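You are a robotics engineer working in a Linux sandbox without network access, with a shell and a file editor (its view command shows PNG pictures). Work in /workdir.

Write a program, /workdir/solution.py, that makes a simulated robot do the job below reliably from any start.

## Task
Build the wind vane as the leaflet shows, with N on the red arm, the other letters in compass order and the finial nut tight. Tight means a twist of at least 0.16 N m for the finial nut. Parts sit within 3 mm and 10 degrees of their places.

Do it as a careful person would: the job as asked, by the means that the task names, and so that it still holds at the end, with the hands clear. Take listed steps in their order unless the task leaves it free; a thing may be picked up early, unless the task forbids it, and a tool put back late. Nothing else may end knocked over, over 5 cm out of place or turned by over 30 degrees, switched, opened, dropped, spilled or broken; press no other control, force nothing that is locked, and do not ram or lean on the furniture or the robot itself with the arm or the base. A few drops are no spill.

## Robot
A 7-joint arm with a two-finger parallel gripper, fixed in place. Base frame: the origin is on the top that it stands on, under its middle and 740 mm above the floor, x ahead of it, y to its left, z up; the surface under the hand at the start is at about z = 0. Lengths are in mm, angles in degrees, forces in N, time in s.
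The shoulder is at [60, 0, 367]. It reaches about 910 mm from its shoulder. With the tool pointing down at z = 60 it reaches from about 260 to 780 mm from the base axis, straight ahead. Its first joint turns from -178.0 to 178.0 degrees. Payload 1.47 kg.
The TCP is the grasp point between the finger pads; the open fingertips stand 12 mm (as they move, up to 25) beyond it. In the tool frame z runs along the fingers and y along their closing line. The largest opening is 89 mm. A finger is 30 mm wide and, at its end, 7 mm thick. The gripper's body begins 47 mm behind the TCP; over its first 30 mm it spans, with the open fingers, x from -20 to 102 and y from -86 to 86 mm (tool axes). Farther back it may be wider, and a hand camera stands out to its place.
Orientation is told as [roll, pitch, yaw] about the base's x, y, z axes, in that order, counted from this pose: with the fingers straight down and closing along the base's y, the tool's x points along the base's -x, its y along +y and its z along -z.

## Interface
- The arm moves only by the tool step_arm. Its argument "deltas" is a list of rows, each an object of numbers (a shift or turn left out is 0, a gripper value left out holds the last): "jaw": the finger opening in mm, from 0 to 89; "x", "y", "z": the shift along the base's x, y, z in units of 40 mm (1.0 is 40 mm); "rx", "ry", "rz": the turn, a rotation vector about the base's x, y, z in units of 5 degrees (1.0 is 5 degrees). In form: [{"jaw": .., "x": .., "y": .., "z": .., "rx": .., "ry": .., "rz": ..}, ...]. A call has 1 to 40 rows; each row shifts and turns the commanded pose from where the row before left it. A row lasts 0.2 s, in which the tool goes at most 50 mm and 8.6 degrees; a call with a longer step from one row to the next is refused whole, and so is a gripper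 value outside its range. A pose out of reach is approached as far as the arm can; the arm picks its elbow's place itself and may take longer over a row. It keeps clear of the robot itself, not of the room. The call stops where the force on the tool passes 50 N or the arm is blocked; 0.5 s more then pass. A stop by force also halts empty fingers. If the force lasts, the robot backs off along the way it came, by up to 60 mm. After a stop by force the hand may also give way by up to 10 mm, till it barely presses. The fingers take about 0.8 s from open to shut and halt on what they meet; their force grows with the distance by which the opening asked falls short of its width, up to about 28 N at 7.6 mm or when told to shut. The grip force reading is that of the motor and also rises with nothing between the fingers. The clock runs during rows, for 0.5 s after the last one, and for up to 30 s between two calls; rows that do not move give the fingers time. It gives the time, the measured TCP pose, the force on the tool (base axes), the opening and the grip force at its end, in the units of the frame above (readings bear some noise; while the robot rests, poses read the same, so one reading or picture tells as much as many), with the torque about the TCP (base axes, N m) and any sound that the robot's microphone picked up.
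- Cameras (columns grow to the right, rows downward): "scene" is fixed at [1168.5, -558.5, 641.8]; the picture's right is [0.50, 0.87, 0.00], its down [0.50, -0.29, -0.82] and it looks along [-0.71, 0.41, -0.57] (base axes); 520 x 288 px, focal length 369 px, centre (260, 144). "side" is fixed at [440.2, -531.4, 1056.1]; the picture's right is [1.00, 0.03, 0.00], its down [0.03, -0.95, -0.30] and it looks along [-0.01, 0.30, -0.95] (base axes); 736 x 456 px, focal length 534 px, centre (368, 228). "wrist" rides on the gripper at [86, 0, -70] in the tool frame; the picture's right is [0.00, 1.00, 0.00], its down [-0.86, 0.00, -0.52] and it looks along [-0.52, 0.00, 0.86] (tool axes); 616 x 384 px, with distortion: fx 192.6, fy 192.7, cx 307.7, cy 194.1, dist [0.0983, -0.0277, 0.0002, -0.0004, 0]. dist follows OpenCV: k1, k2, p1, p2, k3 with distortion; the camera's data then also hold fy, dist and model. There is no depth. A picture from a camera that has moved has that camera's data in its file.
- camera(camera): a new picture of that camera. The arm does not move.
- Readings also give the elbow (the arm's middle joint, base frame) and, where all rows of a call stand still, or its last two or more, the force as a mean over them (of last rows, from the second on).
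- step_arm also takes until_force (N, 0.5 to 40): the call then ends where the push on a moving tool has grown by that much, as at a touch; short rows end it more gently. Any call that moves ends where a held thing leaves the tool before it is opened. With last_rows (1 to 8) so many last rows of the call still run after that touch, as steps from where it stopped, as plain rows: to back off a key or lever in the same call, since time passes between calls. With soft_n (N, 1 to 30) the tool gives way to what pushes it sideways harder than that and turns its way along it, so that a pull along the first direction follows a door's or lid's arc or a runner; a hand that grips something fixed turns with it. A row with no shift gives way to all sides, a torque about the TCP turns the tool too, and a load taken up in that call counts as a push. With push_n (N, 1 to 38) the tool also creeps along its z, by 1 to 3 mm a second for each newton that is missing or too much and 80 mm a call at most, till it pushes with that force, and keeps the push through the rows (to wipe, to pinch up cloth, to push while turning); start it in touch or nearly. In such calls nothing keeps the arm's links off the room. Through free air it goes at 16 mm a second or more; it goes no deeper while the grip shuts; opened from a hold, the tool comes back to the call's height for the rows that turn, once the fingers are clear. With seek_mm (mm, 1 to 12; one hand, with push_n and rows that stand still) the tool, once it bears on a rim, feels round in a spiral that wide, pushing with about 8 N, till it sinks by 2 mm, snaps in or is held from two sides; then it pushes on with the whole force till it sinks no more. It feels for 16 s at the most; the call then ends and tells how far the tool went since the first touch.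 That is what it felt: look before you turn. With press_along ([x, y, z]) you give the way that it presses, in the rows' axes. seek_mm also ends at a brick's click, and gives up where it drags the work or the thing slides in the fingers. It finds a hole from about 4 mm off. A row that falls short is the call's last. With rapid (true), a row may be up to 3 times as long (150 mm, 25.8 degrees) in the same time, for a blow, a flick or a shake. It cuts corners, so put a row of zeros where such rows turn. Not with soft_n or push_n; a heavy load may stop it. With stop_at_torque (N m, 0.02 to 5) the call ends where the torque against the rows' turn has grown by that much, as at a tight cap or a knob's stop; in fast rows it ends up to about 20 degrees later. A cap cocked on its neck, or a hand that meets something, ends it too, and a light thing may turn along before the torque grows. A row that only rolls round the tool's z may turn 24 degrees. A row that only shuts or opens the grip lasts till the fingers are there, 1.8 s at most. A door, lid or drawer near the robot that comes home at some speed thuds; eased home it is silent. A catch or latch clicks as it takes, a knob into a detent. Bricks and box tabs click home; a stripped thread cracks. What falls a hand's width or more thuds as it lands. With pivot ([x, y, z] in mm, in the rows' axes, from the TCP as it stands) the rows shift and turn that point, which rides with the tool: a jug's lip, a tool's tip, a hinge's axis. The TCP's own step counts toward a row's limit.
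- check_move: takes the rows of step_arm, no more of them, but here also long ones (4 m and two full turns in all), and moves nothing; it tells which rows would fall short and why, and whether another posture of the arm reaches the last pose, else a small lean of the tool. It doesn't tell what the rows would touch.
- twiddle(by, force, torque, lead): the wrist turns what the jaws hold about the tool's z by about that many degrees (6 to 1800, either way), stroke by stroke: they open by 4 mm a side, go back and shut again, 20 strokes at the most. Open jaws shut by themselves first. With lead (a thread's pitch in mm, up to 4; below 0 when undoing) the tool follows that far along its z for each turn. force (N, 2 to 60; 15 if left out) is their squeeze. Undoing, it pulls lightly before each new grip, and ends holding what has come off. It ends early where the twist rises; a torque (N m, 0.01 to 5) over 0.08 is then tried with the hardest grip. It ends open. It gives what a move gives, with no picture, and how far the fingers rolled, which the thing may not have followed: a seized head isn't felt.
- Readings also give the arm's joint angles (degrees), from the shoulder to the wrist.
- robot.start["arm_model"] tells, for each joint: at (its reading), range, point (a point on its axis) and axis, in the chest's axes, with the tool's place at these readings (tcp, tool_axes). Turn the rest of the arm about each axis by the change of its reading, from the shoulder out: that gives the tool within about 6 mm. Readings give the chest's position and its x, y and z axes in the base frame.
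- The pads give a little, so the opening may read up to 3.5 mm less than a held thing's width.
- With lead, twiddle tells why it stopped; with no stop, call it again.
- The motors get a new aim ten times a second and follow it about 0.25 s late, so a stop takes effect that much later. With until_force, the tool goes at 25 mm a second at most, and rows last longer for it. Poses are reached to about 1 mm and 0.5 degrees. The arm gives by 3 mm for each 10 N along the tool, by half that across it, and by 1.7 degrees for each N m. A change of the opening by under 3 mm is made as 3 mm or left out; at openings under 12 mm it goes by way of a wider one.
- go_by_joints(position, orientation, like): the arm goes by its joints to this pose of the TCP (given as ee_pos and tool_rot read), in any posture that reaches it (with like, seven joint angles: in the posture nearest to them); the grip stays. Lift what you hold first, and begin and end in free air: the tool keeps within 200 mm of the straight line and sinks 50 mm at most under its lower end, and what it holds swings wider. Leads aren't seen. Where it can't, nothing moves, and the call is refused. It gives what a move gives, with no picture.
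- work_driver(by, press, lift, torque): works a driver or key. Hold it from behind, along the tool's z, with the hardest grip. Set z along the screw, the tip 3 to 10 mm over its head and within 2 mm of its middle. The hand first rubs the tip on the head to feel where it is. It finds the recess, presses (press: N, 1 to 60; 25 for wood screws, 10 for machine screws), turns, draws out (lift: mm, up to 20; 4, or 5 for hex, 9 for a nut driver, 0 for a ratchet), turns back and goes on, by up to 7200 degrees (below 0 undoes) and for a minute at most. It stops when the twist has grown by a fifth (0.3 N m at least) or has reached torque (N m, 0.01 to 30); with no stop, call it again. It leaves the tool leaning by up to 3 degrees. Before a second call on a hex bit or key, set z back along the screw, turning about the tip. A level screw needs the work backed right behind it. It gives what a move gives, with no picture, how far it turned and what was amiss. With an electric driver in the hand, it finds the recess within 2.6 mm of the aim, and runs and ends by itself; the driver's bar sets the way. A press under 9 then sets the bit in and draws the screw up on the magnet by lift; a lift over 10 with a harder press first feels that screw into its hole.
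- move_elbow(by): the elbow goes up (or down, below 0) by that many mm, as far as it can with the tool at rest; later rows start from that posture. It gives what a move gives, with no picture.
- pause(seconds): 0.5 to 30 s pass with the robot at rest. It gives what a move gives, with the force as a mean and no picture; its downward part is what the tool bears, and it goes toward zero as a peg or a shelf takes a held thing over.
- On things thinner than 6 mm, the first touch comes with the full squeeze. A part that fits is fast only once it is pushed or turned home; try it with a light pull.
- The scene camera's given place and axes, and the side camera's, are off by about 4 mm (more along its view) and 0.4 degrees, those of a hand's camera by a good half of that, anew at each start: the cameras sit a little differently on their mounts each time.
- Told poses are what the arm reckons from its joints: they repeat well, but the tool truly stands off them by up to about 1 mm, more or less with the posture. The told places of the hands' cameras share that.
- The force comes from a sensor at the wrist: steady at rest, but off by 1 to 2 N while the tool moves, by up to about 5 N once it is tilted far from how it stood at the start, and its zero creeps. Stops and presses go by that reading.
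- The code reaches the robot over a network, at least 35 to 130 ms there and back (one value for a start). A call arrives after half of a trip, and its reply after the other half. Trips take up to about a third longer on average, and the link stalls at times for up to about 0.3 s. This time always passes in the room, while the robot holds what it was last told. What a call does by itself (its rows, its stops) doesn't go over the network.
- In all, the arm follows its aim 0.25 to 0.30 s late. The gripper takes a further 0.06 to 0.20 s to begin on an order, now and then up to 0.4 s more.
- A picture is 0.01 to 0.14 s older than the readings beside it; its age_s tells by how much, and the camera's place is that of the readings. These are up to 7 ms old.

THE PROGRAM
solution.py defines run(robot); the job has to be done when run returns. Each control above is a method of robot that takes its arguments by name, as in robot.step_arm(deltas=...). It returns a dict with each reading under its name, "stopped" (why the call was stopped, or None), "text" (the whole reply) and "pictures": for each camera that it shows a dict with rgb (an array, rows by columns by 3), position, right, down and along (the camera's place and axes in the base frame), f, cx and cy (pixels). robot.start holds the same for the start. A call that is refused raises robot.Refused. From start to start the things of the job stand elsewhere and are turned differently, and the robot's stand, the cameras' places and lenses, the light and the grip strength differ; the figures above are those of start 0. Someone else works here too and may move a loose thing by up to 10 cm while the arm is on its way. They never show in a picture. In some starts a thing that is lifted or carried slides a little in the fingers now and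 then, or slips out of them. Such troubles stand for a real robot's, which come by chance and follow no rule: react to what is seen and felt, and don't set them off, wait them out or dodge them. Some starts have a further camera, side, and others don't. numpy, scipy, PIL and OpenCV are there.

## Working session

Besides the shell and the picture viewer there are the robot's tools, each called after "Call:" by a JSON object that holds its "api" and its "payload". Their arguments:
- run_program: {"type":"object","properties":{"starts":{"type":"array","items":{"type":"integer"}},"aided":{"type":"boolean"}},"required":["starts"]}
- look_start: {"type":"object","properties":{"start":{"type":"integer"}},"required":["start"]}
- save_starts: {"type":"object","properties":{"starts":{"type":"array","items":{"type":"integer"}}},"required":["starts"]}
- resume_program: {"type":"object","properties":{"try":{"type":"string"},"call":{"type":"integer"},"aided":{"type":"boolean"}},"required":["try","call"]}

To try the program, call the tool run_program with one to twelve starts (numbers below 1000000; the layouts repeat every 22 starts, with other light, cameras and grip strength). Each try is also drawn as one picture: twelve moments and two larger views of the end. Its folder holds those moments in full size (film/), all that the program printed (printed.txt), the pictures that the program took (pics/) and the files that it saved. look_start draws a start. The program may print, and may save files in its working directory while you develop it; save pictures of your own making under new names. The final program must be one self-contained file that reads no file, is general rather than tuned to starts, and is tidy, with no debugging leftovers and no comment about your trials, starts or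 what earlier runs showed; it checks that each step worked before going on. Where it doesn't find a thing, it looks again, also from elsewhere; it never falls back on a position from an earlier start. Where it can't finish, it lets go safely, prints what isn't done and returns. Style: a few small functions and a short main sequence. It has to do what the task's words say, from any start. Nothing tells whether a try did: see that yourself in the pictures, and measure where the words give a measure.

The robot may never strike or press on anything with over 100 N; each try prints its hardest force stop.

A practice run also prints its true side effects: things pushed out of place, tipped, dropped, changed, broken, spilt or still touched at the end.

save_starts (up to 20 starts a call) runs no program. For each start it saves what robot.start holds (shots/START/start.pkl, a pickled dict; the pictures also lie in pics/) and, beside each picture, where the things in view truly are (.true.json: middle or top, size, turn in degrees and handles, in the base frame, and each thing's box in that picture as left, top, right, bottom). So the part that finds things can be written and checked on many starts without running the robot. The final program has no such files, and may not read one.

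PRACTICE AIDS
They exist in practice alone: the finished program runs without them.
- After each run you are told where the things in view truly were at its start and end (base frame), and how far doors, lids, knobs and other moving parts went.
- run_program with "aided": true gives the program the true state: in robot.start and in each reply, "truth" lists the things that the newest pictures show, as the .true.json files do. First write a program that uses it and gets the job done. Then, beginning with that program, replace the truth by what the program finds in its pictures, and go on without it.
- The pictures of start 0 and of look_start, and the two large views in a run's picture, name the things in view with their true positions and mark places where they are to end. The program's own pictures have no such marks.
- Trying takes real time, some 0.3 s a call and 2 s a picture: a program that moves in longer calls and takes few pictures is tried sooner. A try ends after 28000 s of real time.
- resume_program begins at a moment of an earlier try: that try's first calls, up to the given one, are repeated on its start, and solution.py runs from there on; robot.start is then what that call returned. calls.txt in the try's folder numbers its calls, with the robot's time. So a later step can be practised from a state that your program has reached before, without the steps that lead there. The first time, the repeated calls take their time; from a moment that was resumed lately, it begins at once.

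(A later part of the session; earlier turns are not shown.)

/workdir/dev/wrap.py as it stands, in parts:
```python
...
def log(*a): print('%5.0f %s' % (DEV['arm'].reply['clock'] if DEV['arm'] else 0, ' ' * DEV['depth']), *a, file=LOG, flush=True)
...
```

```bash
cd /workdir; cat > dev/light.py <<'EOF'
# lighting of the wrist camera in saved starts
exec(open('/workdir/dev/replay.py').read())
rows=[]
for d in sorted(glob.glob('/workdir/shots/*'))+sorted(glob.glob('/workdir/runs/04[0-4]_*')):
    f=glob.glob(d+'/pics/000_wrist.png')
    if not f: continue
    im=cv2.imread(f[0])[:,:,::-1]; l=np.log(np.float32(im)+8); t=(l[...,1:]-l[...,:1]).min(2)>0.1
    if t.mean()<.02: print(d,'little teal',t.mean()); continue
    m=np.median(im[t],0); g=np.float32(im[...,1]); hp=g-cv2.GaussianBlur(g,(0,0),1.2)
    rows.append((os.path.basename(d),*m,np.log((m[0]+8)/(m[1]+8)),np.log((m[2]+8)/(m[1]+8)),np.median(abs(hp[t])),np.percentile(abs(hp),99.5)/(m[1]+8)*100,t.mean()))
N=[r[0] for r in rows]; A=np.array([r[1:] for r in rows]); print(len(N))
for k,lab in ((1,'green'),(3,'r/g'),(4,'b/g'),(5,'grain'),(6,'sharp'),(7,'teal share')):
    o=np.argsort(A[:,k]); print(lab,'pct',np.percentile(A[:,k],[5,50,95]).round(2)); print('  low',*[f'{N[i]}:{A[i,k]:.2f}' for i in o[:6]]); print('  high',*[f'{N[i]}:{A[i,k]:.2f}' for i in o[::-1][:8]])
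EOF
OMP_NUM_THREADS=1 python dev/light.py
```

```text
183
green pct [ 98.  122.  154.9]
  low 14:73.00 041_start125:81.00 1090:87.00 041_start124:88.00 042_start130:88.00 1:90.00
  high 044_start165:185.00 1096:179.00 1095:177.00 041_start127:170.00 18:170.00 1041:168.00 21:159.00 040_start106:158.00
r/g pct [-0.5  -0.38 -0.31]
  low 043_start157:-0.57 043_start160:-0.55 1090:-0.55 044_start164:-0.54 041_start115:-0.54 043_start154:-0.53
  high 1045:-0.26 1074:-0.28 1089:-0.28 1029:-0.29 1034:-0.29 1048:-0.30 1051:-0.31 1096:-0.31
b/g pct [-0.08 -0.02  0.05]
  low 1054:-0.11 1065:-0.11 042_start130:-0.10 1074:-0.10 041_start123:-0.10 1018:-0.10
  high 1033:0.10 043_start157:0.10 1077:0.10 043_start154:0.10 1071:0.10 1006:0.06 14:0.06 12:0.05
grain pct [0.72 1.1  1.64]
  low 1076:0.66 1085:0.67 10:0.67 1032:0.67 1097:0.68 1063:0.69
  high 044_start172:1.89 1038:1.78 22:1.74 1044:1.72 042_start146:1.71 1037:1.69 1043:1.68 1024:1.67
sharp pct [12.47 19.89 31.85]
  low 040_start106:8.03 1095:8.46 1042:8.56 10:9.43 1085:9.46 044_start162:10.76
  high 042_start130:36.88 041_start124:36.77 1:34.33 1037:33.23 1035:32.86 1081:32.77 1069:32.67 5:32.02
teal share pct [0.26 0.35 0.52]
  low 041_start126:0.22 1042:0.23 1075:0.23 1051:0.24 1004:0.24 041_start125:0.25
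  high 043_start157:0.62 1016:0.58 1082:0.57 1032:0.57 4:0.55 044_start163:0.55 1076:0.55 043_start151:0.55
```

```bash
cd /workdir; ls; wc -l src/*.py; ls runs | tail -30
```

```text
dev
pics
runs
shots
solution.py
src
start0
   95 src/00_head.py
  101 src/10_shapes.py
  244 src/20_reach.py
  157 src/30_grips.py
  121 src/35_seats.py
   92 src/40_arm.py
   27 src/45_viewpoints.py
  218 src/50_fit.py
  202 src/55_search.py
  269 src/60_scene.py
  290 src/70_steps.py
   68 src/90_run.py
 1884 total
042_start134
042_start135
042_start136
042_start141
042_start143
042_start146
043_start150
043_start151
043_start152
043_start153
043_start154
043_start155
043_start156
043_start157
043_start158
043_start159
043_start160
043_start161
044_start159
044_start162
044_start163
044_start164
044_start165
044_start166
044_start167
044_start168
044_start169
044_start170
044_start171
044_start172
```

```bash
cd /workdir; cat src/00_head.py src/10_shapes.py
```

```text
"""Builds the wind vane of the leaflet.

Every thing on the bench has a model made of convex pieces, which is fitted to the hand
camera's pictures. Grasps and paths are planned against these models. Each part is looked at,
picked, looked at in the hand, felt onto its seat and looked at again. Lengths are in mm,
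angles in degrees; a pose is a 4 x 4 matrix in the base frame.
"""
from collections import Counter, namedtuple
from contextlib import suppress
from functools import cache, cached_property, partial
from itertools import islice, product

import cv2
import numpy as np
from scipy.sparse.csgraph import dijkstra
from scipy.spatial import ConvexHull, cKDTree
from scipy.spatial.transform import Rotation

X, Y, Z = np.eye(3)
inverse, norm = np.linalg.inv, np.linalg.norm
RANDOM = np.random.default_rng(1)


class Trouble(Exception):
    """A step did not work out."""


# ---------------------------------------------------------------- poses

def unit(v):
    return v / (norm(v, axis=-1, keepdims=True) + 1e-12)


def spin(axis, degrees):
    """Rotation matrices about the x, y or z axis (0, 1, 2)."""
    angle = np.radians(degrees)
    i, j = (axis + 1) % 3, (axis + 2) % 3
    R = np.zeros(np.shape(angle) + (3, 3))
    R[..., axis, axis] = 1
    R[..., i, i] = R[..., j, j] = np.cos(angle)
    R[..., j, i], R[..., i, j] = np.sin(angle), -np.sin(angle)
    return R


def pose(at=(0, 0, 0), R=np.eye(3)):
    T = np.zeros(np.broadcast_shapes(np.shape(at)[:-1], R.shape[:-2]) + (4, 4))
    T[..., :3, :3], T[..., :3, 3], T[..., 3, 3] = R, at, 1
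    return T


def yawed(degrees):
    return pose(R=spin(2, degrees))


def shifted(T, by):
    return pose(by) @ T


def backed(tool, by):
    return tool @ pose(-by * Z)


def apply(T, points):
    return points @ T[..., :3, :3].swapaxes(-1, -2) + T[..., None, :3, 3]


def turn_matrix(vector):
    return Rotation.from_rotvec(vector, degrees=True).as_matrix()


def turn_between(A, B):
    """The rotation vector, in base axes, that turns pose A into pose B."""
    return Rotation.from_matrix(B[..., :3, :3] @ A[..., :3, :3].swapaxes(-1, -2)).as_rotvec(degrees=True)


def gap(A, B):
    """Distance and angle between two poses."""
    return norm(A[..., :3, 3] - B[..., :3, 3], axis=-1), norm(turn_between(A, B), axis=-1)


def alike(A, B, shift, turn):
    apart, angle = gap(A, B)
    return (apart < shift) & (angle < turn)


def heading(v):
    return np.degrees(np.arctan2(v[1], v[0]))


def between(A, B, step, turn):
    """Evenly spaced poses from A (left out) to B."""
    count = int(np.ceil(max(*np.divide(gap(A, B), (step, turn)), 1)))
    shift, vector = B[:3, 3] - A[:3, 3], turn_between(A, B)
    return [pose(A[:3, 3] + t * shift, turn_matrix(t * vector) @ A[:3, :3])
            for t in np.arange(1, count + 1) / count]


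# ---------------------------------------------------------------- models of the things

def box(x, y, z):
    return np.array(list(product(x, y, z)), float)


def lathe(*rings, sides=32):
    """A round solid about z from (radius, height) rings."""
    angles = np.arange(sides) * 2 * np.pi / sides
    return np.array([(r * np.cos(a), r * np.sin(a), z) for r, z in rings for a in angles])


def plate(outline, thickness):
    """A flat piece with its outline in x and z."""
    return np.array([(x, y * thickness / 2, z) for x, z in outline for y in (-1, 1)])


def strokes(*lines):
    """The pen strokes of a letter, with its foot."""
    nib = lathe((3, 0), sides=10)[:, :2]
    return [box((-15, 15), (-9, 9), (0, 16))] + [
        plate(np.vstack([nib + a, nib + b]), 5) for line in lines for a, b in zip(line, line[1:])]


def skin(piece, spacing):
    """Points all over the surface of a convex piece."""
    points = []
    for corners in piece[ConvexHull(piece, qhull_options='QJ').simplices]:
        sides = norm(np.roll(corners, 1, 0) - np.roll(corners, 2, 0), axis=1)
        a, b, c = corners[np.argsort(sides)]
        u, v = np.meshgrid(*[np.linspace(0, 1, int(1.5 * s / spacing) + 2) for s in (sides.max(), sides.min())])
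        points.append(a + u.reshape(-1, 1) * (b - a + v.reshape(-1, 1) * (c - b)))
    return thinned(np.vstack(points), spacing)


def thinned(points, spacing):
    return points[np.unique(np.round(points / spacing) @ [1, 1e3, 1e6], return_index=True)[1]]


PEG_RADIUS, TAB_RADIUS, ARM_TOP, MAST_FOOT, MAST_TOP = 18, 105, 14, 50, 146
PEG_ANGLES = (30, 150, 270)
TABS = {'N': (0, 1), 'E': (1, 0), 'W': (-1, 0), 'S': (0, -1)}
S_LINE = [(9.8 * np.cos(a), 7.8 + 7.9 * np.sin(a)) for a in np.radians(np.linspace(25, 245, 7))]
S_LINE = np.vstack([S_LINE, np.negative(S_LINE)[::-1]]) + (0, 34.5)
PEG = np.vstack([box((-3, 3), (-3, 3), (8, 17.5)), box((-2.1, 2.1), (-2.1, 2.1), [19.5])])
CUP_ARC = [(17.9 * np.cos(a), 17.9 * np.sin(a)) for a in np.radians([0, 15, 30, 45, 60, 75, 88])]
CUP = lathe((17.9, -1.5), *CUP_ARC, sides=24)
CUP_MIDDLE = np.array([51.7, -5.8, 18.9])
SHEET = np.vstack([box((-210, 210), (-97, -96), [1]), box((-210, 210), (54, 55), [265])])
PIECES = {
    'N': strokes([(-11, 18), (-11, 51), (11, 18), (11, 51)]),
    'E': strokes([(10, 51), (-9, 51), (-9, 18), (10, 18)], [(-9, 34.5), (6, 34.5)]),
    'S': strokes(S_LINE),
    'W': strokes([(-15.6, 51), (-8, 18), (0, 44.3), (8, 18), (15.6, 51)]),
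    'bearing': [lathe((12.9, 0.3), (12.9, 9.7)),
                *[lathe((r, -0.3 * i), (r, 10 + 0.3 * i)) for i, r in enumerate((9.8, 6.7, 4.3))]],
    'hub': [lathe((27.1, 0), (27.1, 8)), lathe((7.5, 8), (7.5, 22)), lathe((4.3, -0.3), (4.3, 22.3)),
            *[(PEG + PEG_RADIUS * X) @ spin(2, a).T for a in PEG_ANGLES]],
    'scoop': [box((-7.8, 7.8), (-7.6, 7.6), (0, 14)), box((-3.3, 3.3), (-3.3, 3.3), (-0.3, 14.3)),
              box((7, 38), (-2.7, 1.8), (5.1, 12.7)), CUP @ spin(0, -90).T + CUP_MIDDLE],
    'cover': [lathe((27.2, 0), (27.2, 4.5), (11, 8)), lathe((9.6, 8), (9.6, 30)), lathe((4.5, 29), (4.5, 30.3))],
    'vane': [lathe((9.7, 0), (9.7, 22)), box((-42, 67), (-1.9, 1.9), (9.3, 14.3)),
             lathe((10.2, 67), (0.5, 103), sides=16) @ spin(1, 90).T + 11 * Z,
             plate([(-34, 12.6), (-46, 4.4), (-63, 1.4), (-87, 5.8), (-105, 12.3), (-105, 19.7),
                    (-90.5, 27), (-60.5, 32), (-44.5, 25)], 2.6),
             plate([(-90.5, 27), (-85.3, 36), (-66, 41), (-60.5, 32)], 2.6),
             plate([(-105, 12.3), (-121, 3.8), (-116, 18.5), (-105, 19.7)], 2.6),
             plate([(-105, 12.3), (-116, 18.5), (-121.5, 34), (-105, 19.7)], 2.6)],
    'nut': [lathe((14.1, 4), (14.1, 14)), lathe((8.5, 0), (8.5, 4)), lathe((11.3, 14), (0.5, 28.6))],
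    'cross': [box((-123, 123), (-15.5, 15.5), (0, 13.5)), box((-15.5, 15.5), (-123, 123), (0, 13.5)),
              lathe((43.4, 0), (43.4, 16)), lathe((15.2, 16), (11, MAST_FOOT)),
              lathe((4, MAST_FOOT), (4, MAST_TOP), sides=12),
              *[box((-6.4, 6.4), (-2.4, 2.4), (13, 25.4)) + np.multiply((*way, 0), TAB_RADIUS)
                for way in TABS.values()]],
    'board': [box((-55, 55), (-90, 90), (0, 12)),
              *[piece + y * Y for y in (-60, 0, 60)
                for piece in (box((-38, -32), (-3, 3), (12, 20)), box((-14, -6), (-12, 12), (12, 17)))]],
    'rest': [box((-100, 100), (-20, 20), (0, 12)), lathe((3.5, 12), (3.5, 24), sides=8) + 10 * X],
    'leaflet': [SHEET],
    'easel': [SHEET, box((-210, 210), (-97, 100), (0, 3)),
              np.vstack([box((-170, 170), (-95, 100), [0]), box((-170, 170), (55, 62), [265])])],
    'stand': [box((-148, 143), (-138, 223), (62, 108)), lathe((115, 0), (115, 70)),
              lathe((75, 100), (75, 420)) + (60, 0, 0), lathe((50, 100), (50, 900)) + (-110, 175, 0)],
    'walls': [box((-680, 680), (480, 485), (0, 170)), box((-700, -695), (-500, 500), (0, 900))],
}


def kind(name):
    return name.split()[0]


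def without(things, *names):
    return {name: T for name, T in things.items() if name not in names}


@cache
def surface(name):
    size = np.ptp(np.vstack(PIECES[kind(name)]), axis=0)
    return np.vstack([skin(piece, np.clip(np.median(size) / 45, 2, 12)) for piece in PIECES[kind(name)]])
```

```bash
cd /workdir; cat src/50_fit.py src/55_search.py
```

```text
# ---------------------------------------------------------------- fitting models to pictures

Match = namedtuple('Match', 'points pull miss weight support')
# offsets: of the joints' readings; error: in how the camera sits; clarity: how plainly its pictures show edges.
Calibration = namedtuple('Calibration', 'offsets error clarity', defaults=(np.zeros(7), pose(), 1))


def hand_pieces(opening):
    side, end = opening / 2, tip(opening)
    finger = [box((-17, 17), (side, side + 8), (end - 45, end + 1)),
              box((-13, 13), (side + 2, side + 15), (end - 45, end - 9)),
              np.vstack([box((-20, 20), (side + 2, side + 20), [end - 26]),
                         box((-20, 20), (8, 0.7 * side + 62), [-60])])]
    return [*finger, *[piece * (1, -1, 1) for piece in finger], box((-40, 40), (-60, 60), (-160, -45))]


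@cache
def faces(part, opening=0):
    """The planes of each piece of a model."""
    return [np.unique(ConvexHull(piece).equations.round(4), axis=0)
            for piece in (hand_pieces(opening) if part == 'hand' else PIECES[part])]


@cache
def edges(part):
    """Short stretches of a model's edges: middle, span and the normals of the faces on both sides."""
    spacing, rows = max(1.5, np.median(np.ptp(np.vstack(PIECES[part]), axis=0)) / 50), []
    for piece in PIECES[part]:
        hull = ConvexHull(piece)
        for i, k in product(range(len(hull.simplices)), range(3)):
            normals = hull.equations[[i, hull.neighbors[i, k]], :3]
            if i < hull.neighbors[i, k] and normals[0] @ normals[1] < 0.9999:
                a, b = piece[np.delete(hull.simplices[i], k)]
                count = int(norm(b - a) / spacing) + 1
                rows += [(a + (t + 0.5) / count * (b - a), (b - a) / count, *normals) for t in range(count)]
    rows = np.array(rows)
    for planes, (out, back) in product(faces(part), ((2, 3), (3, 2))):
        beside = rows[:, 0] + 0.5 * rows[:, out] - 0.15 * rows[:, back]
        rows = rows[(beside @ planes[:, :3].T + planes[:, 3]).max(1) > 0]
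    return rows


def covered(points, eye, T, pieces):
    """Which points a thing at pose T hides from the eye."""
    hidden, ends = np.zeros(len(points), bool), apply(inverse(T), np.vstack([points, eye]))
    for planes in pieces:
        heights = ends @ planes[:, :3].T + planes[:, 3] + 0.3
        near, far = heights[:-1], heights[-1]
        t = near / (near - far + 1e-9)
        enter = np.where(near > 0, np.where(far > 0, 2, t), 0).max(1)
        hidden |= enter < np.where((near <= 0) & (far > 0), t, 1).min(1)
    return hidden


def camera_pose(picture):
    return pose(picture['position'], np.column_stack([picture[axis] for axis in ('right', 'down', 'along')]))


class View:
    """A picture of the hand camera, freed of its distortion."""
    ZOOM = 1.5

    def __init__(self, picture, readings, calibration):
        K = np.array([[picture['f'], 0, picture['cx'] - 0.5], [0, picture['fy'], picture['cy'] - 0.5], [0, 0, 1]])
        self.size = np.multiply(picture['rgb'].shape[1::-1], self.ZOOM).astype(int)
        self.focal, self.centre = self.ZOOM * picture['f'], self.ZOOM * K[:2, 2]
        lens = np.column_stack([self.focal * X, self.focal * Y, (*self.centre, 1)])
        maps = cv2.initUndistortRectifyMap(K, np.array(picture['dist']), None, lens, self.size, cv2.CV_32FC1)
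        self.rgb = cv2.remap(picture['rgb'], *maps, cv2.INTER_CUBIC, borderMode=cv2.BORDER_REPLICATE)
        self.valid = cv2.erode(cv2.remap(np.ones(picture['rgb'].shape[:2], np.uint8), *maps, cv2.INTER_NEAREST),
                               np.ones((7, 7)), borderValue=0)
        self.joints, self.opening = np.array(readings['joint angles']), readings['gripper_width']
        self.told = told_pose(readings), camera_pose(picture)
        self.correct(calibration)

    def correct(self, calibration):
        self.tool, self.camera = warp(self.joints, calibration.offsets) @ self.told @ [pose(), calibration.error]
        self.clarity = calibration.clarity

    @cached_property
    def slopes(self):
        return [cv2.Scharr(self.rgb, cv2.CV_16S, *way) for way in ((1, 0), (0, 1))]

    @cached_property
    def masks(self):
        """For each colour its pixels, packed as bits; the teal of the bench sets the white balance."""
        logs = np.log(np.float32(self.rgb) + 8)
        some = logs[::4, ::4][self.valid[::4, ::4] > 0]
        teal = (some[:, 1:] - some[:, :1]).min(1) > 0.1
        red, green, blue = cv2.split(logs - np.median(some[teal] if teal.any() else some, 0))
        redness = red - green - 0.42
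        strength, hue = cv2.cartToPolar(redness, green - blue - 0.05, angleInDegrees=True)
        tints = np.dstack([(hue + 90) % 360 - 90, strength, green, redness])
        return {colour: np.packbits(cv2.inRange(tints, *zip(*limits))) for colour, limits in TINTS.items()}

    @cached_property
    def bench(self):
        """The pixels within the outline of the bench top."""
        teal = cv2.morphologyEx(self.coloured(['teal']) * self.valid, cv2.MORPH_OPEN, np.ones((5, 5)))
        blobs = [blob for blob in cv2.findContours(teal, cv2.RETR_EXTERNAL, cv2.CHAIN_APPROX_SIMPLE)[0]
                 if cv2.contourArea(blob) > 2000]
        return cv2.fillConvexPoly(teal, cv2.convexHull(np.vstack(blobs)), 1) > 0 if blobs else teal > 0

    def coloured(self, colours):
        bits = np.bitwise_or.reduce([self.masks[colour] for colour in colours])
        return np.unpackbits(bits, count=self.valid.size).reshape(self.valid.shape) > 0

    def project(self, points):
        local = apply(inverse(self.camera), points)
        return self.focal * local[..., :2] / np.maximum(local[..., 2:], 1) + self.centre

    def sees(self, points, things):
        """Which points are in the picture and not hidden."""
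        seen, eye = sample(self.valid, self.project(points)[None])[0] > 0, self.camera[:3, 3]
        seen[seen] = ~covered(points[seen], eye, self.tool, faces('hand', round(self.opening)))
        for name, T in things.items():
            middle, radius = bounds(name)
            rays, line = points[seen] - eye, apply(T, middle[None])[0] - eye
            near = np.flatnonzero(seen)[norm(np.cross(unit(rays), line), axis=1) < radius]
            if len(near):
                seen[near] = ~covered(points[near], eye, T, faces(kind(name)))
        return seen

    def outline(self, name, T, things):
        """The stretches of a thing's edges that show in the picture."""
        rows = edges(kind(name))
        facing = np.einsum('nk,njk->nj', unit(apply(inverse(T), self.camera[None, :3, 3]) - rows[:, 0]), rows[:, 2:])
        rim = (facing[:, 0] > 0) != (facing[:, 1] > 0)
        crease = (facing.min(1) > 0.1) & ((rows[:, 2] * rows[:, 3]).sum(1) < 0.8)
        rows = rows[rim | crease]
        return rows[self.sees(apply(T, rows[:, 0]), {**things, name: T})]

    def match(self, rows, T, reach):
        """Looks across each stretch, within reach (pixels), for the edge in the picture."""
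        points = apply(T, rows[:, 0])
        at = self.project(points)
        span = self.project(apply(T, rows[:, 0] + rows[:, 1])) - at
        along, steps = unit(span), np.arange(-int(2 * reach) - 2, int(2 * reach) + 3)
        across = along[:, ::-1] * (1, -1)
        probes = at[:, None] + steps[:, None] * across[:, None]
        slope = np.stack([sample(image, probes) for image in self.slopes], -1) / 32
        height, slant = [norm(np.einsum('nsck,nk->nsc', slope, way), axis=2) for way in (across, along)]
        before, peak, after = height[:, :-2], height[:, 1:-1], height[:, 2:]
        miss = steps[1:-1] + 0.5 * (after - before) / np.maximum(2 * peak - before - after, 1e-6)
        clear = np.maximum(peak - slant[:, 1:-1], 0) * (peak >= np.maximum(before, after))
        worth = clear / (clear + 6) * np.exp(-0.5 * np.minimum(miss / reach, 9) ** 2)
        edge = np.arange(len(rows)), worth.argmax(1)
        local = apply(inverse(self.camera), points)
        pull = np.column_stack([across, -(across * local[:, :2]).sum(1) / local[:, 2]]) * self.focal / local[:, 2:]
        return Match(points, pull @ self.camera[:3, :3].T, miss[edge].clip(-50, 50), worth[edge], norm(span, axis=1))


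def sample(image, at):
    if not at.size:
        return np.zeros(at.shape[:2] + image.shape[2:])
    return cv2.remap(image, np.float32(at), None, cv2.INTER_LINEAR)


@cache
def bounds(name):
    """Middle and radius of a ball round a thing."""
    corners = np.vstack(PIECES[kind(name)])
    middle = (corners.min(0) + corners.max(0)) / 2
    return middle, norm(corners - middle, axis=1).max()


def middle_of(name, T):
    return apply(T, bounds(name)[0][None])[0]


def levers(points, pull, about):
    """How a shift (mm) and a turn (degrees) about a point move the edges across the picture."""
    return np.hstack([pull, np.radians(np.cross(points - about, pull))])


def twisted(T, twist, about):
    return pose(about + twist[:3], turn_matrix(twist[3:])) @ shifted(T, -about)


def fit(views, name, T, things, doubt, reach, axes=np.eye(3), about=None):
    """Fits a thing's edges to the pictures. doubt: how far shift and turn may be off, for each of the axes.

    Returns the pose and the share of its outline that the pictures bear out."""
    start, about, twist = T, middle_of(name, T) if about is None else about, np.zeros(6)
    scale = np.kron(np.eye(2), axes) / doubt
    stiffness = scale @ scale.T
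    for turn, width in enumerate(np.geomspace(reach, 1.1, 9)):
        if turn % 3 == 0:
            outlines = [view.outline(name, T, things) for view in views]
        found = Match(*map(np.concatenate, zip(*[view.match(rows, T, width) for view, rows in zip(views, outlines)])))
        J, weight = levers(found.points, found.pull, about + twist[:3]), found.weight * found.support / (4 * width ** 2)
        twist += np.linalg.solve(J.T * weight @ J + stiffness, J.T * weight @ found.miss - stiffness @ twist)
        T = twisted(start, twist, about)
    return T, found.weight @ found.support / (found.support.sum() + 20) / views[0].clarity


def calibrate(views, name, T, things):
    """Calibrates arm and camera by pictures of one upright thing. Returns its pose and the calibration."""
    start, about, twist = T, middle_of(name, T), np.zeros(19)
    stiffness = np.diag(np.power([10, 10, 0.3, 0.05, 0.05, 5, 3, 3, 6, 0.4, 0.4, 0.4, *[0.2] * 7], -2.))
    for width in np.geomspace(9, 1.1, 18):
        normal, pull = stiffness.copy(), -stiffness @ twist
        for view in views:
            found = view.match(view.outline(name, T, things), T, width)
            camera, *joints = [-levers(found.points, found.pull, A[:3, 3]) @ np.kron(np.eye(2), A[:3, :3])
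                               for A in (view.camera, *frames(view.joints))]
            J = np.column_stack([levers(found.points, found.pull, middle_of(name, T)), camera,
                                 *[joint[:, 5 - i % 2] for i, joint in enumerate(joints)]])
            weight = found.weight * found.support / (4 * width ** 2)
            normal, pull = normal + J.T * weight @ J, pull + J.T * weight @ found.miss
        twist += np.linalg.solve(normal, pull)
        T = twisted(start, twist[:6], about)
        calibration = Calibration(twist[12:], pose(twist[6:9], turn_matrix(twist[9:12])))
        for view in views:
            view.correct(calibration)
    return T, calibration._replace(clarity=min(fit(views, name, T, things, [0.1] * 6, 1.2)[1] / 0.6, 1.1))


# ---------------------------------------------------------------- finding things by colour and shape

Guess = namedtuple('Guess', 'score name pose')

# Limits of hue (degrees), strength, lightness and redness (logs of ratios).
ANY = (-999, 999)
TINTS = {
    'teal': ((135, 225), (0.32, 9), (-1.2, 9), ANY),
    'red': ((-15, 32), (0.5, 9), ANY, ANY),
    'orange': ((28, 76), ANY, (-9, 0.3), (0.48, 9)),
    'copper': ((28, 86), (0.25, 9), (-9, 0.3), (0.12, 9)),
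    'gold': ((70, 105), (0.5, 9), ANY, (-9, 0.48)),
    'wood': ((42, 95), (0.2, 1.5), (-1.2, 9), (-9, 0.48)),
    'white': (ANY, (0, 0.25), (-0.55, 9), ANY),
    'paper': (ANY, (0, 0.25), (0.1, 9), ANY),
    'grey': (ANY, (0, 0.3), (-1.6, 0.4), ANY),
    'black': (ANY, (0, 0.5), (-9, -0.5), (-0.42, 9)),
    'dark': (ANY, (0, 0.7), (-9, -1.2), ANY),
    'seal': ((-25, 42), (0.13, 1.3), (-1.1, 0.6), ANY)}
COLOURS = {
    **dict.fromkeys('ESW', ['white']), **dict.fromkeys(('board', 'rest'), ['wood']),
    'N': ['red'], 'bearing': ['seal'], 'hub': ['grey'], 'scoop': ['orange'], 'cover': ['black', 'dark'],
    'vane': ['copper'], 'nut': ['gold'], 'cross': ['black', 'grey', 'red'], 'leaflet': ['paper']}
# Turns that leave a thing's silhouette much the same.
TWINS = {**dict.fromkeys(('N', 'E', 'S', 'board', 'rest'), yawed([180])), 'hub': yawed(range(15, 120, 15)),
         'scoop': pose(7 * Z, turn_matrix(np.outer(range(45, 360, 45), unit(np.array([52, 0, 12]))))) @ pose(-7 * Z)}
UPRIGHT, TUMBLED = (5, 5, 0.2, 0.1, 0.1, 10), (5, 5, 5, 10, 10, 10)


def best(guesses):
    return max(guesses, key=lambda found: found.score)


def grown(mask):
    return cv2.dilate(np.uint8(mask), np.ones((5, 5))) > 0


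def silhouette(view, pieces, T):
    mask = np.zeros_like(view.valid)
    for piece in pieces:
        points = apply(T, np.linspace(piece[:, None], piece, 12).reshape(-1, 3) if len(piece) == 8 else piece)
        points = points[(points - view.camera[:3, 3]) @ view.camera[:3, 2] > 10]
        if len(points):
            cv2.fillConvexPoly(mask, cv2.convexHull(view.project(points).clip(-9999, 9999).astype(np.int32)), 1)
    return grown(mask)


def evidence(view, colours, things):
    """Per pixel: how much it speaks for a further thing of these colours, and whether it tells anything."""
    sought = grown(view.coloured(colours)) & ~view.coloured(['teal'])
    telling = (view.valid > 0) & ~silhouette(view, hand_pieces(view.opening), view.tool)
    if colours != ['paper']:
        telling &= view.bench | ~sought
    for name, T in things.items():
        if name in ('easel', 'stand'):
            telling &= ~silhouette(view, PIECES[name], T)
        elif kind(name) != 'walls':
            telling &= ~(silhouette(view, PIECES[kind(name)], T) & grown(view.coloured(COLOURS[kind(name)])) & sought)
    return cv2.GaussianBlur(np.float32(np.dstack([np.where(sought, 1, -1) * telling, telling])), (0, 0), 1.2)


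def votes(views, maps, points):
    """The mean vote for each row of points; near views count most, and blind ones a little."""
    vote = weight = 0
    for view, image in zip(views, maps):
        nearness = 1 / ((points[:, :1] - view.camera[:3, 3]) ** 2).sum((1, 2))
        ayes, telling = sample(image, view.project(points)).mean(1).T
        vote, weight = vote + nearness * ayes, weight + nearness * (telling + 0.8 / len(views))
    return vote / weight * (1 + 0.8 / len(views))


@cache
def marks(part):
    """Points spread over a thing that show its colour."""
    margin = 0.96 * edges('leaflet')[:, 0] + 0.04 * SHEET.mean(0)
    points = {'bearing': lathe((8.2, 10), sides=70), 'leaflet': margin}.get(part, surface(part))
    chosen, far = [], np.full(len(points), np.inf)
    for _ in range(70):
        chosen.append(points[far.argmax()])
        far = np.minimum(far, norm(points - chosen[-1], axis=1))
    return np.array(chosen)


def likeness(views, maps, part, poses):
    """How well the silhouette of a thing lies on its colour, from -1 to 1."""
    points = apply(poses, marks(part))
    return votes(views, maps, points) - 0.03 * np.maximum(-1 - points[..., 2].min(1), 0)


@cache
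def rests(part):
    """Poses in which a part can lie on the bench."""
    planes, middle = ConvexHull(np.vstack(PIECES[part])).equations, surface(part).mean(0)
    feet = middle - planes[:, :3] * (planes @ (*middle, 1))[:, None]
    stable = planes[(feet @ planes[:, :3].T + planes[:, 3]).max(1) < 0.3]
    turns = [Rotation.align_vectors([-Z], [down])[0].as_matrix() for down in stable[:, :3]]
    lying = pose(-stable[:, 3:] * Z, np.array(turns))
    leaning = pose(9 * Z, spin(0, RANDOM.uniform(0, 360, len(lying)))) @ pose(-7 * Z)
    return np.vstack([lying, leaning]) if part == 'scoop' else lying


def climb(views, maps, part, spots, yaws, tumbled):
    """Tries many poses at some spots and improves the best of them at random."""
    count, (middle, radius) = 6000 if tumbled else 1500, bounds(part)
    poses = yawed(RANDOM.choice(yaws, count)) @ (RANDOM.choice(rests(part), count) if tumbled else pose())
    shifts = RANDOM.choice(spots, count) - apply(poses, RANDOM.choice(marks(part), (count, 1)))[:, 0]
    shifts[:, 2] = RANDOM.choice([0, 0, 12], count) * (part in SITES)
    poses = shifted(poses, shifts)
    scores = likeness(views, maps, part, poses)
    spread = np.multiply((1, 1, 0.5 * tumbled, tumbled, 0.7 * tumbled, 2), np.repeat((2 + radius / 12, 7), 3))
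    for keep, scale in zip(np.geomspace(count / 50, 8, 11).astype(int), np.geomspace(1.3, 0.1, 11)):
        poses, twists = poses[np.argsort(-scores)[:keep]], RANDOM.normal(0, scale, (keep, 20, 6)) * spread
        twists[:, 0], about = 0, apply(poses, middle[None])
        turns = turn_matrix(twists[..., 3:].reshape(-1, 3)).reshape(keep, 20, 3, 3)
        tried = pose(about + twists[..., :3], turns) @ shifted(poses[:, None], -about)
        scores = likeness(views, maps, part, tried.reshape(-1, 4, 4)).reshape(keep, 20)
        poses, scores = tried[np.arange(keep), scores.argmax(1)], scores.max(1)
    kept = []
    for T in poses[np.argsort(-scores)]:
        if all(np.greater(gap(T, other), (8, 25)).any() for other in kept):
            kept.append(T)
    return kept[:3]


def judged(views, maps, name, T, things, tumbled):
    """Fits a rough pose to the edges and scores it; lying poses start a little behind."""
    if name == 'bearing' and T[2, 2] < -0.5:
        T = T @ pose(10 * Z, DOWN)
    T, share = fit(views, name, T, things, TUMBLED if tumbled else UPRIGHT, 4 + bounds(name)[1] / 30)
    return Guess(share + 0.4 * likeness(views, maps, kind(name), T[None])[0] - 0.06 * tumbled, name, T)


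def guess(views, maps, names, things, spots, yaws):
    """Guesses at what lies at some spots: upright at first, then in any pose."""
    guesses = []
    for tumbled in [True] if kind(names[0]) == 'scoop' else [False, True] if kind(names[0]) in SITES else [False]:
        if max([found.score for found in guesses], default=0) < 0.8:
            for name in names:
                poses = climb(views, maps, kind(name), spots, yaws, tumbled)
                poses += [poses[0] @ turn for turn in TWINS.get(kind(name), ())]
                guesses += [judged(views, maps, name, T, things, tumbled) for T in poses]
    return guesses


def clearest(views, maps, spot):
    """The four views that show a spot best, and their maps."""
    def blur(view, image):
        telling = sample(image, view.project(spot[None, None]))[0, 0, 1] + 0.3 * view.sees(spot[None], {})[0]
        return norm(view.camera[:3, 3] - spot) / (telling + 0.01)

    return zip(*sorted(zip(views, maps), key=lambda pair: blur(*pair))[:4])


def search(views, names, things, area, tries, yaws=range(360)):
    """Guesses, the best first, at the likeliest places of an area, for things of one colour."""
    maps = [evidence(view, COLOURS[kind(names[0])], things) for view in views]
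    layers = [[votes(views, maps, row[:, None] + height * Z) for row in area] for height in (8, 20)]
    hot = np.max(layers, 0).clip(0, 1) ** 2 * (norm(area, axis=2) < FARTHEST)
    radius, guesses = bounds(names[0])[1], []
    for _ in range(tries):
        heat = cv2.GaussianBlur(hot, (0, 0), radius / 4 / norm(area[0, 1] - area[0, 0]))
        seed = area.reshape(-1, 3)[heat.argmax()]
        spots = area[(hot > 0.1) & (norm(area - seed, axis=2) < radius)]
        if not len(spots):
            break
        guesses += guess(*clearest(views, maps, seed), names, things, spots, yaws)
        hot[norm(area - seed, axis=2) < 0.7 * radius] = 0
    return sorted(guesses, key=lambda found: -found.score)


def patch(T, xs, ys, spacing=4):
    """A grid of points on the bench."""
    x, y = np.meshgrid(np.arange(*xs, spacing), np.arange(*ys, spacing))
    return apply(T, np.dstack([x, y, 0 * x])) * (1, 1, 0)


LOOKALIKES = [[['board'], ['rest']], [['N'], ['vane'], ['nut'], ['scoop 1', 'scoop 2', 'scoop 3']],
              [['E', 'S', 'W'], ['hub'], ['cover']], [['bearing']]]


def discover(views, wanted, things, area, spare=1, least=0.45):
    """Searches an area for some things, those of strong colours first; returns the poses of those found."""
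    found = {}
    for group in LOOKALIKES:
        guesses, known = [], {**things, **found}
        group = [[name for name in names if name in wanted] for names in group]
        for names in filter(None, group):
            guesses += search(views, sorted(set(map(kind, names))), known, area, sum(map(len, group)) + spare)
        for score, part, T in sorted(guesses, key=lambda candidate: -candidate.score):
            names = [name for name in wanted if kind(name) == part and name not in found]
            if names and score > least and not any(overlap(part, T, *other) for other in found.items()):
                found[names[0]] = T
    return found


def overlap(name, T, other, U):
    """Whether two things would take up the same room."""
    points = apply(inverse(U) @ T, surface(name))
    inside = [(points @ planes[:, :3].T + planes[:, 3]).max(1) < 1 for planes in faces(kind(other))]
    return np.any(inside, 0).mean() > (0.25 if kind(other) not in SITES else 0.08)
```

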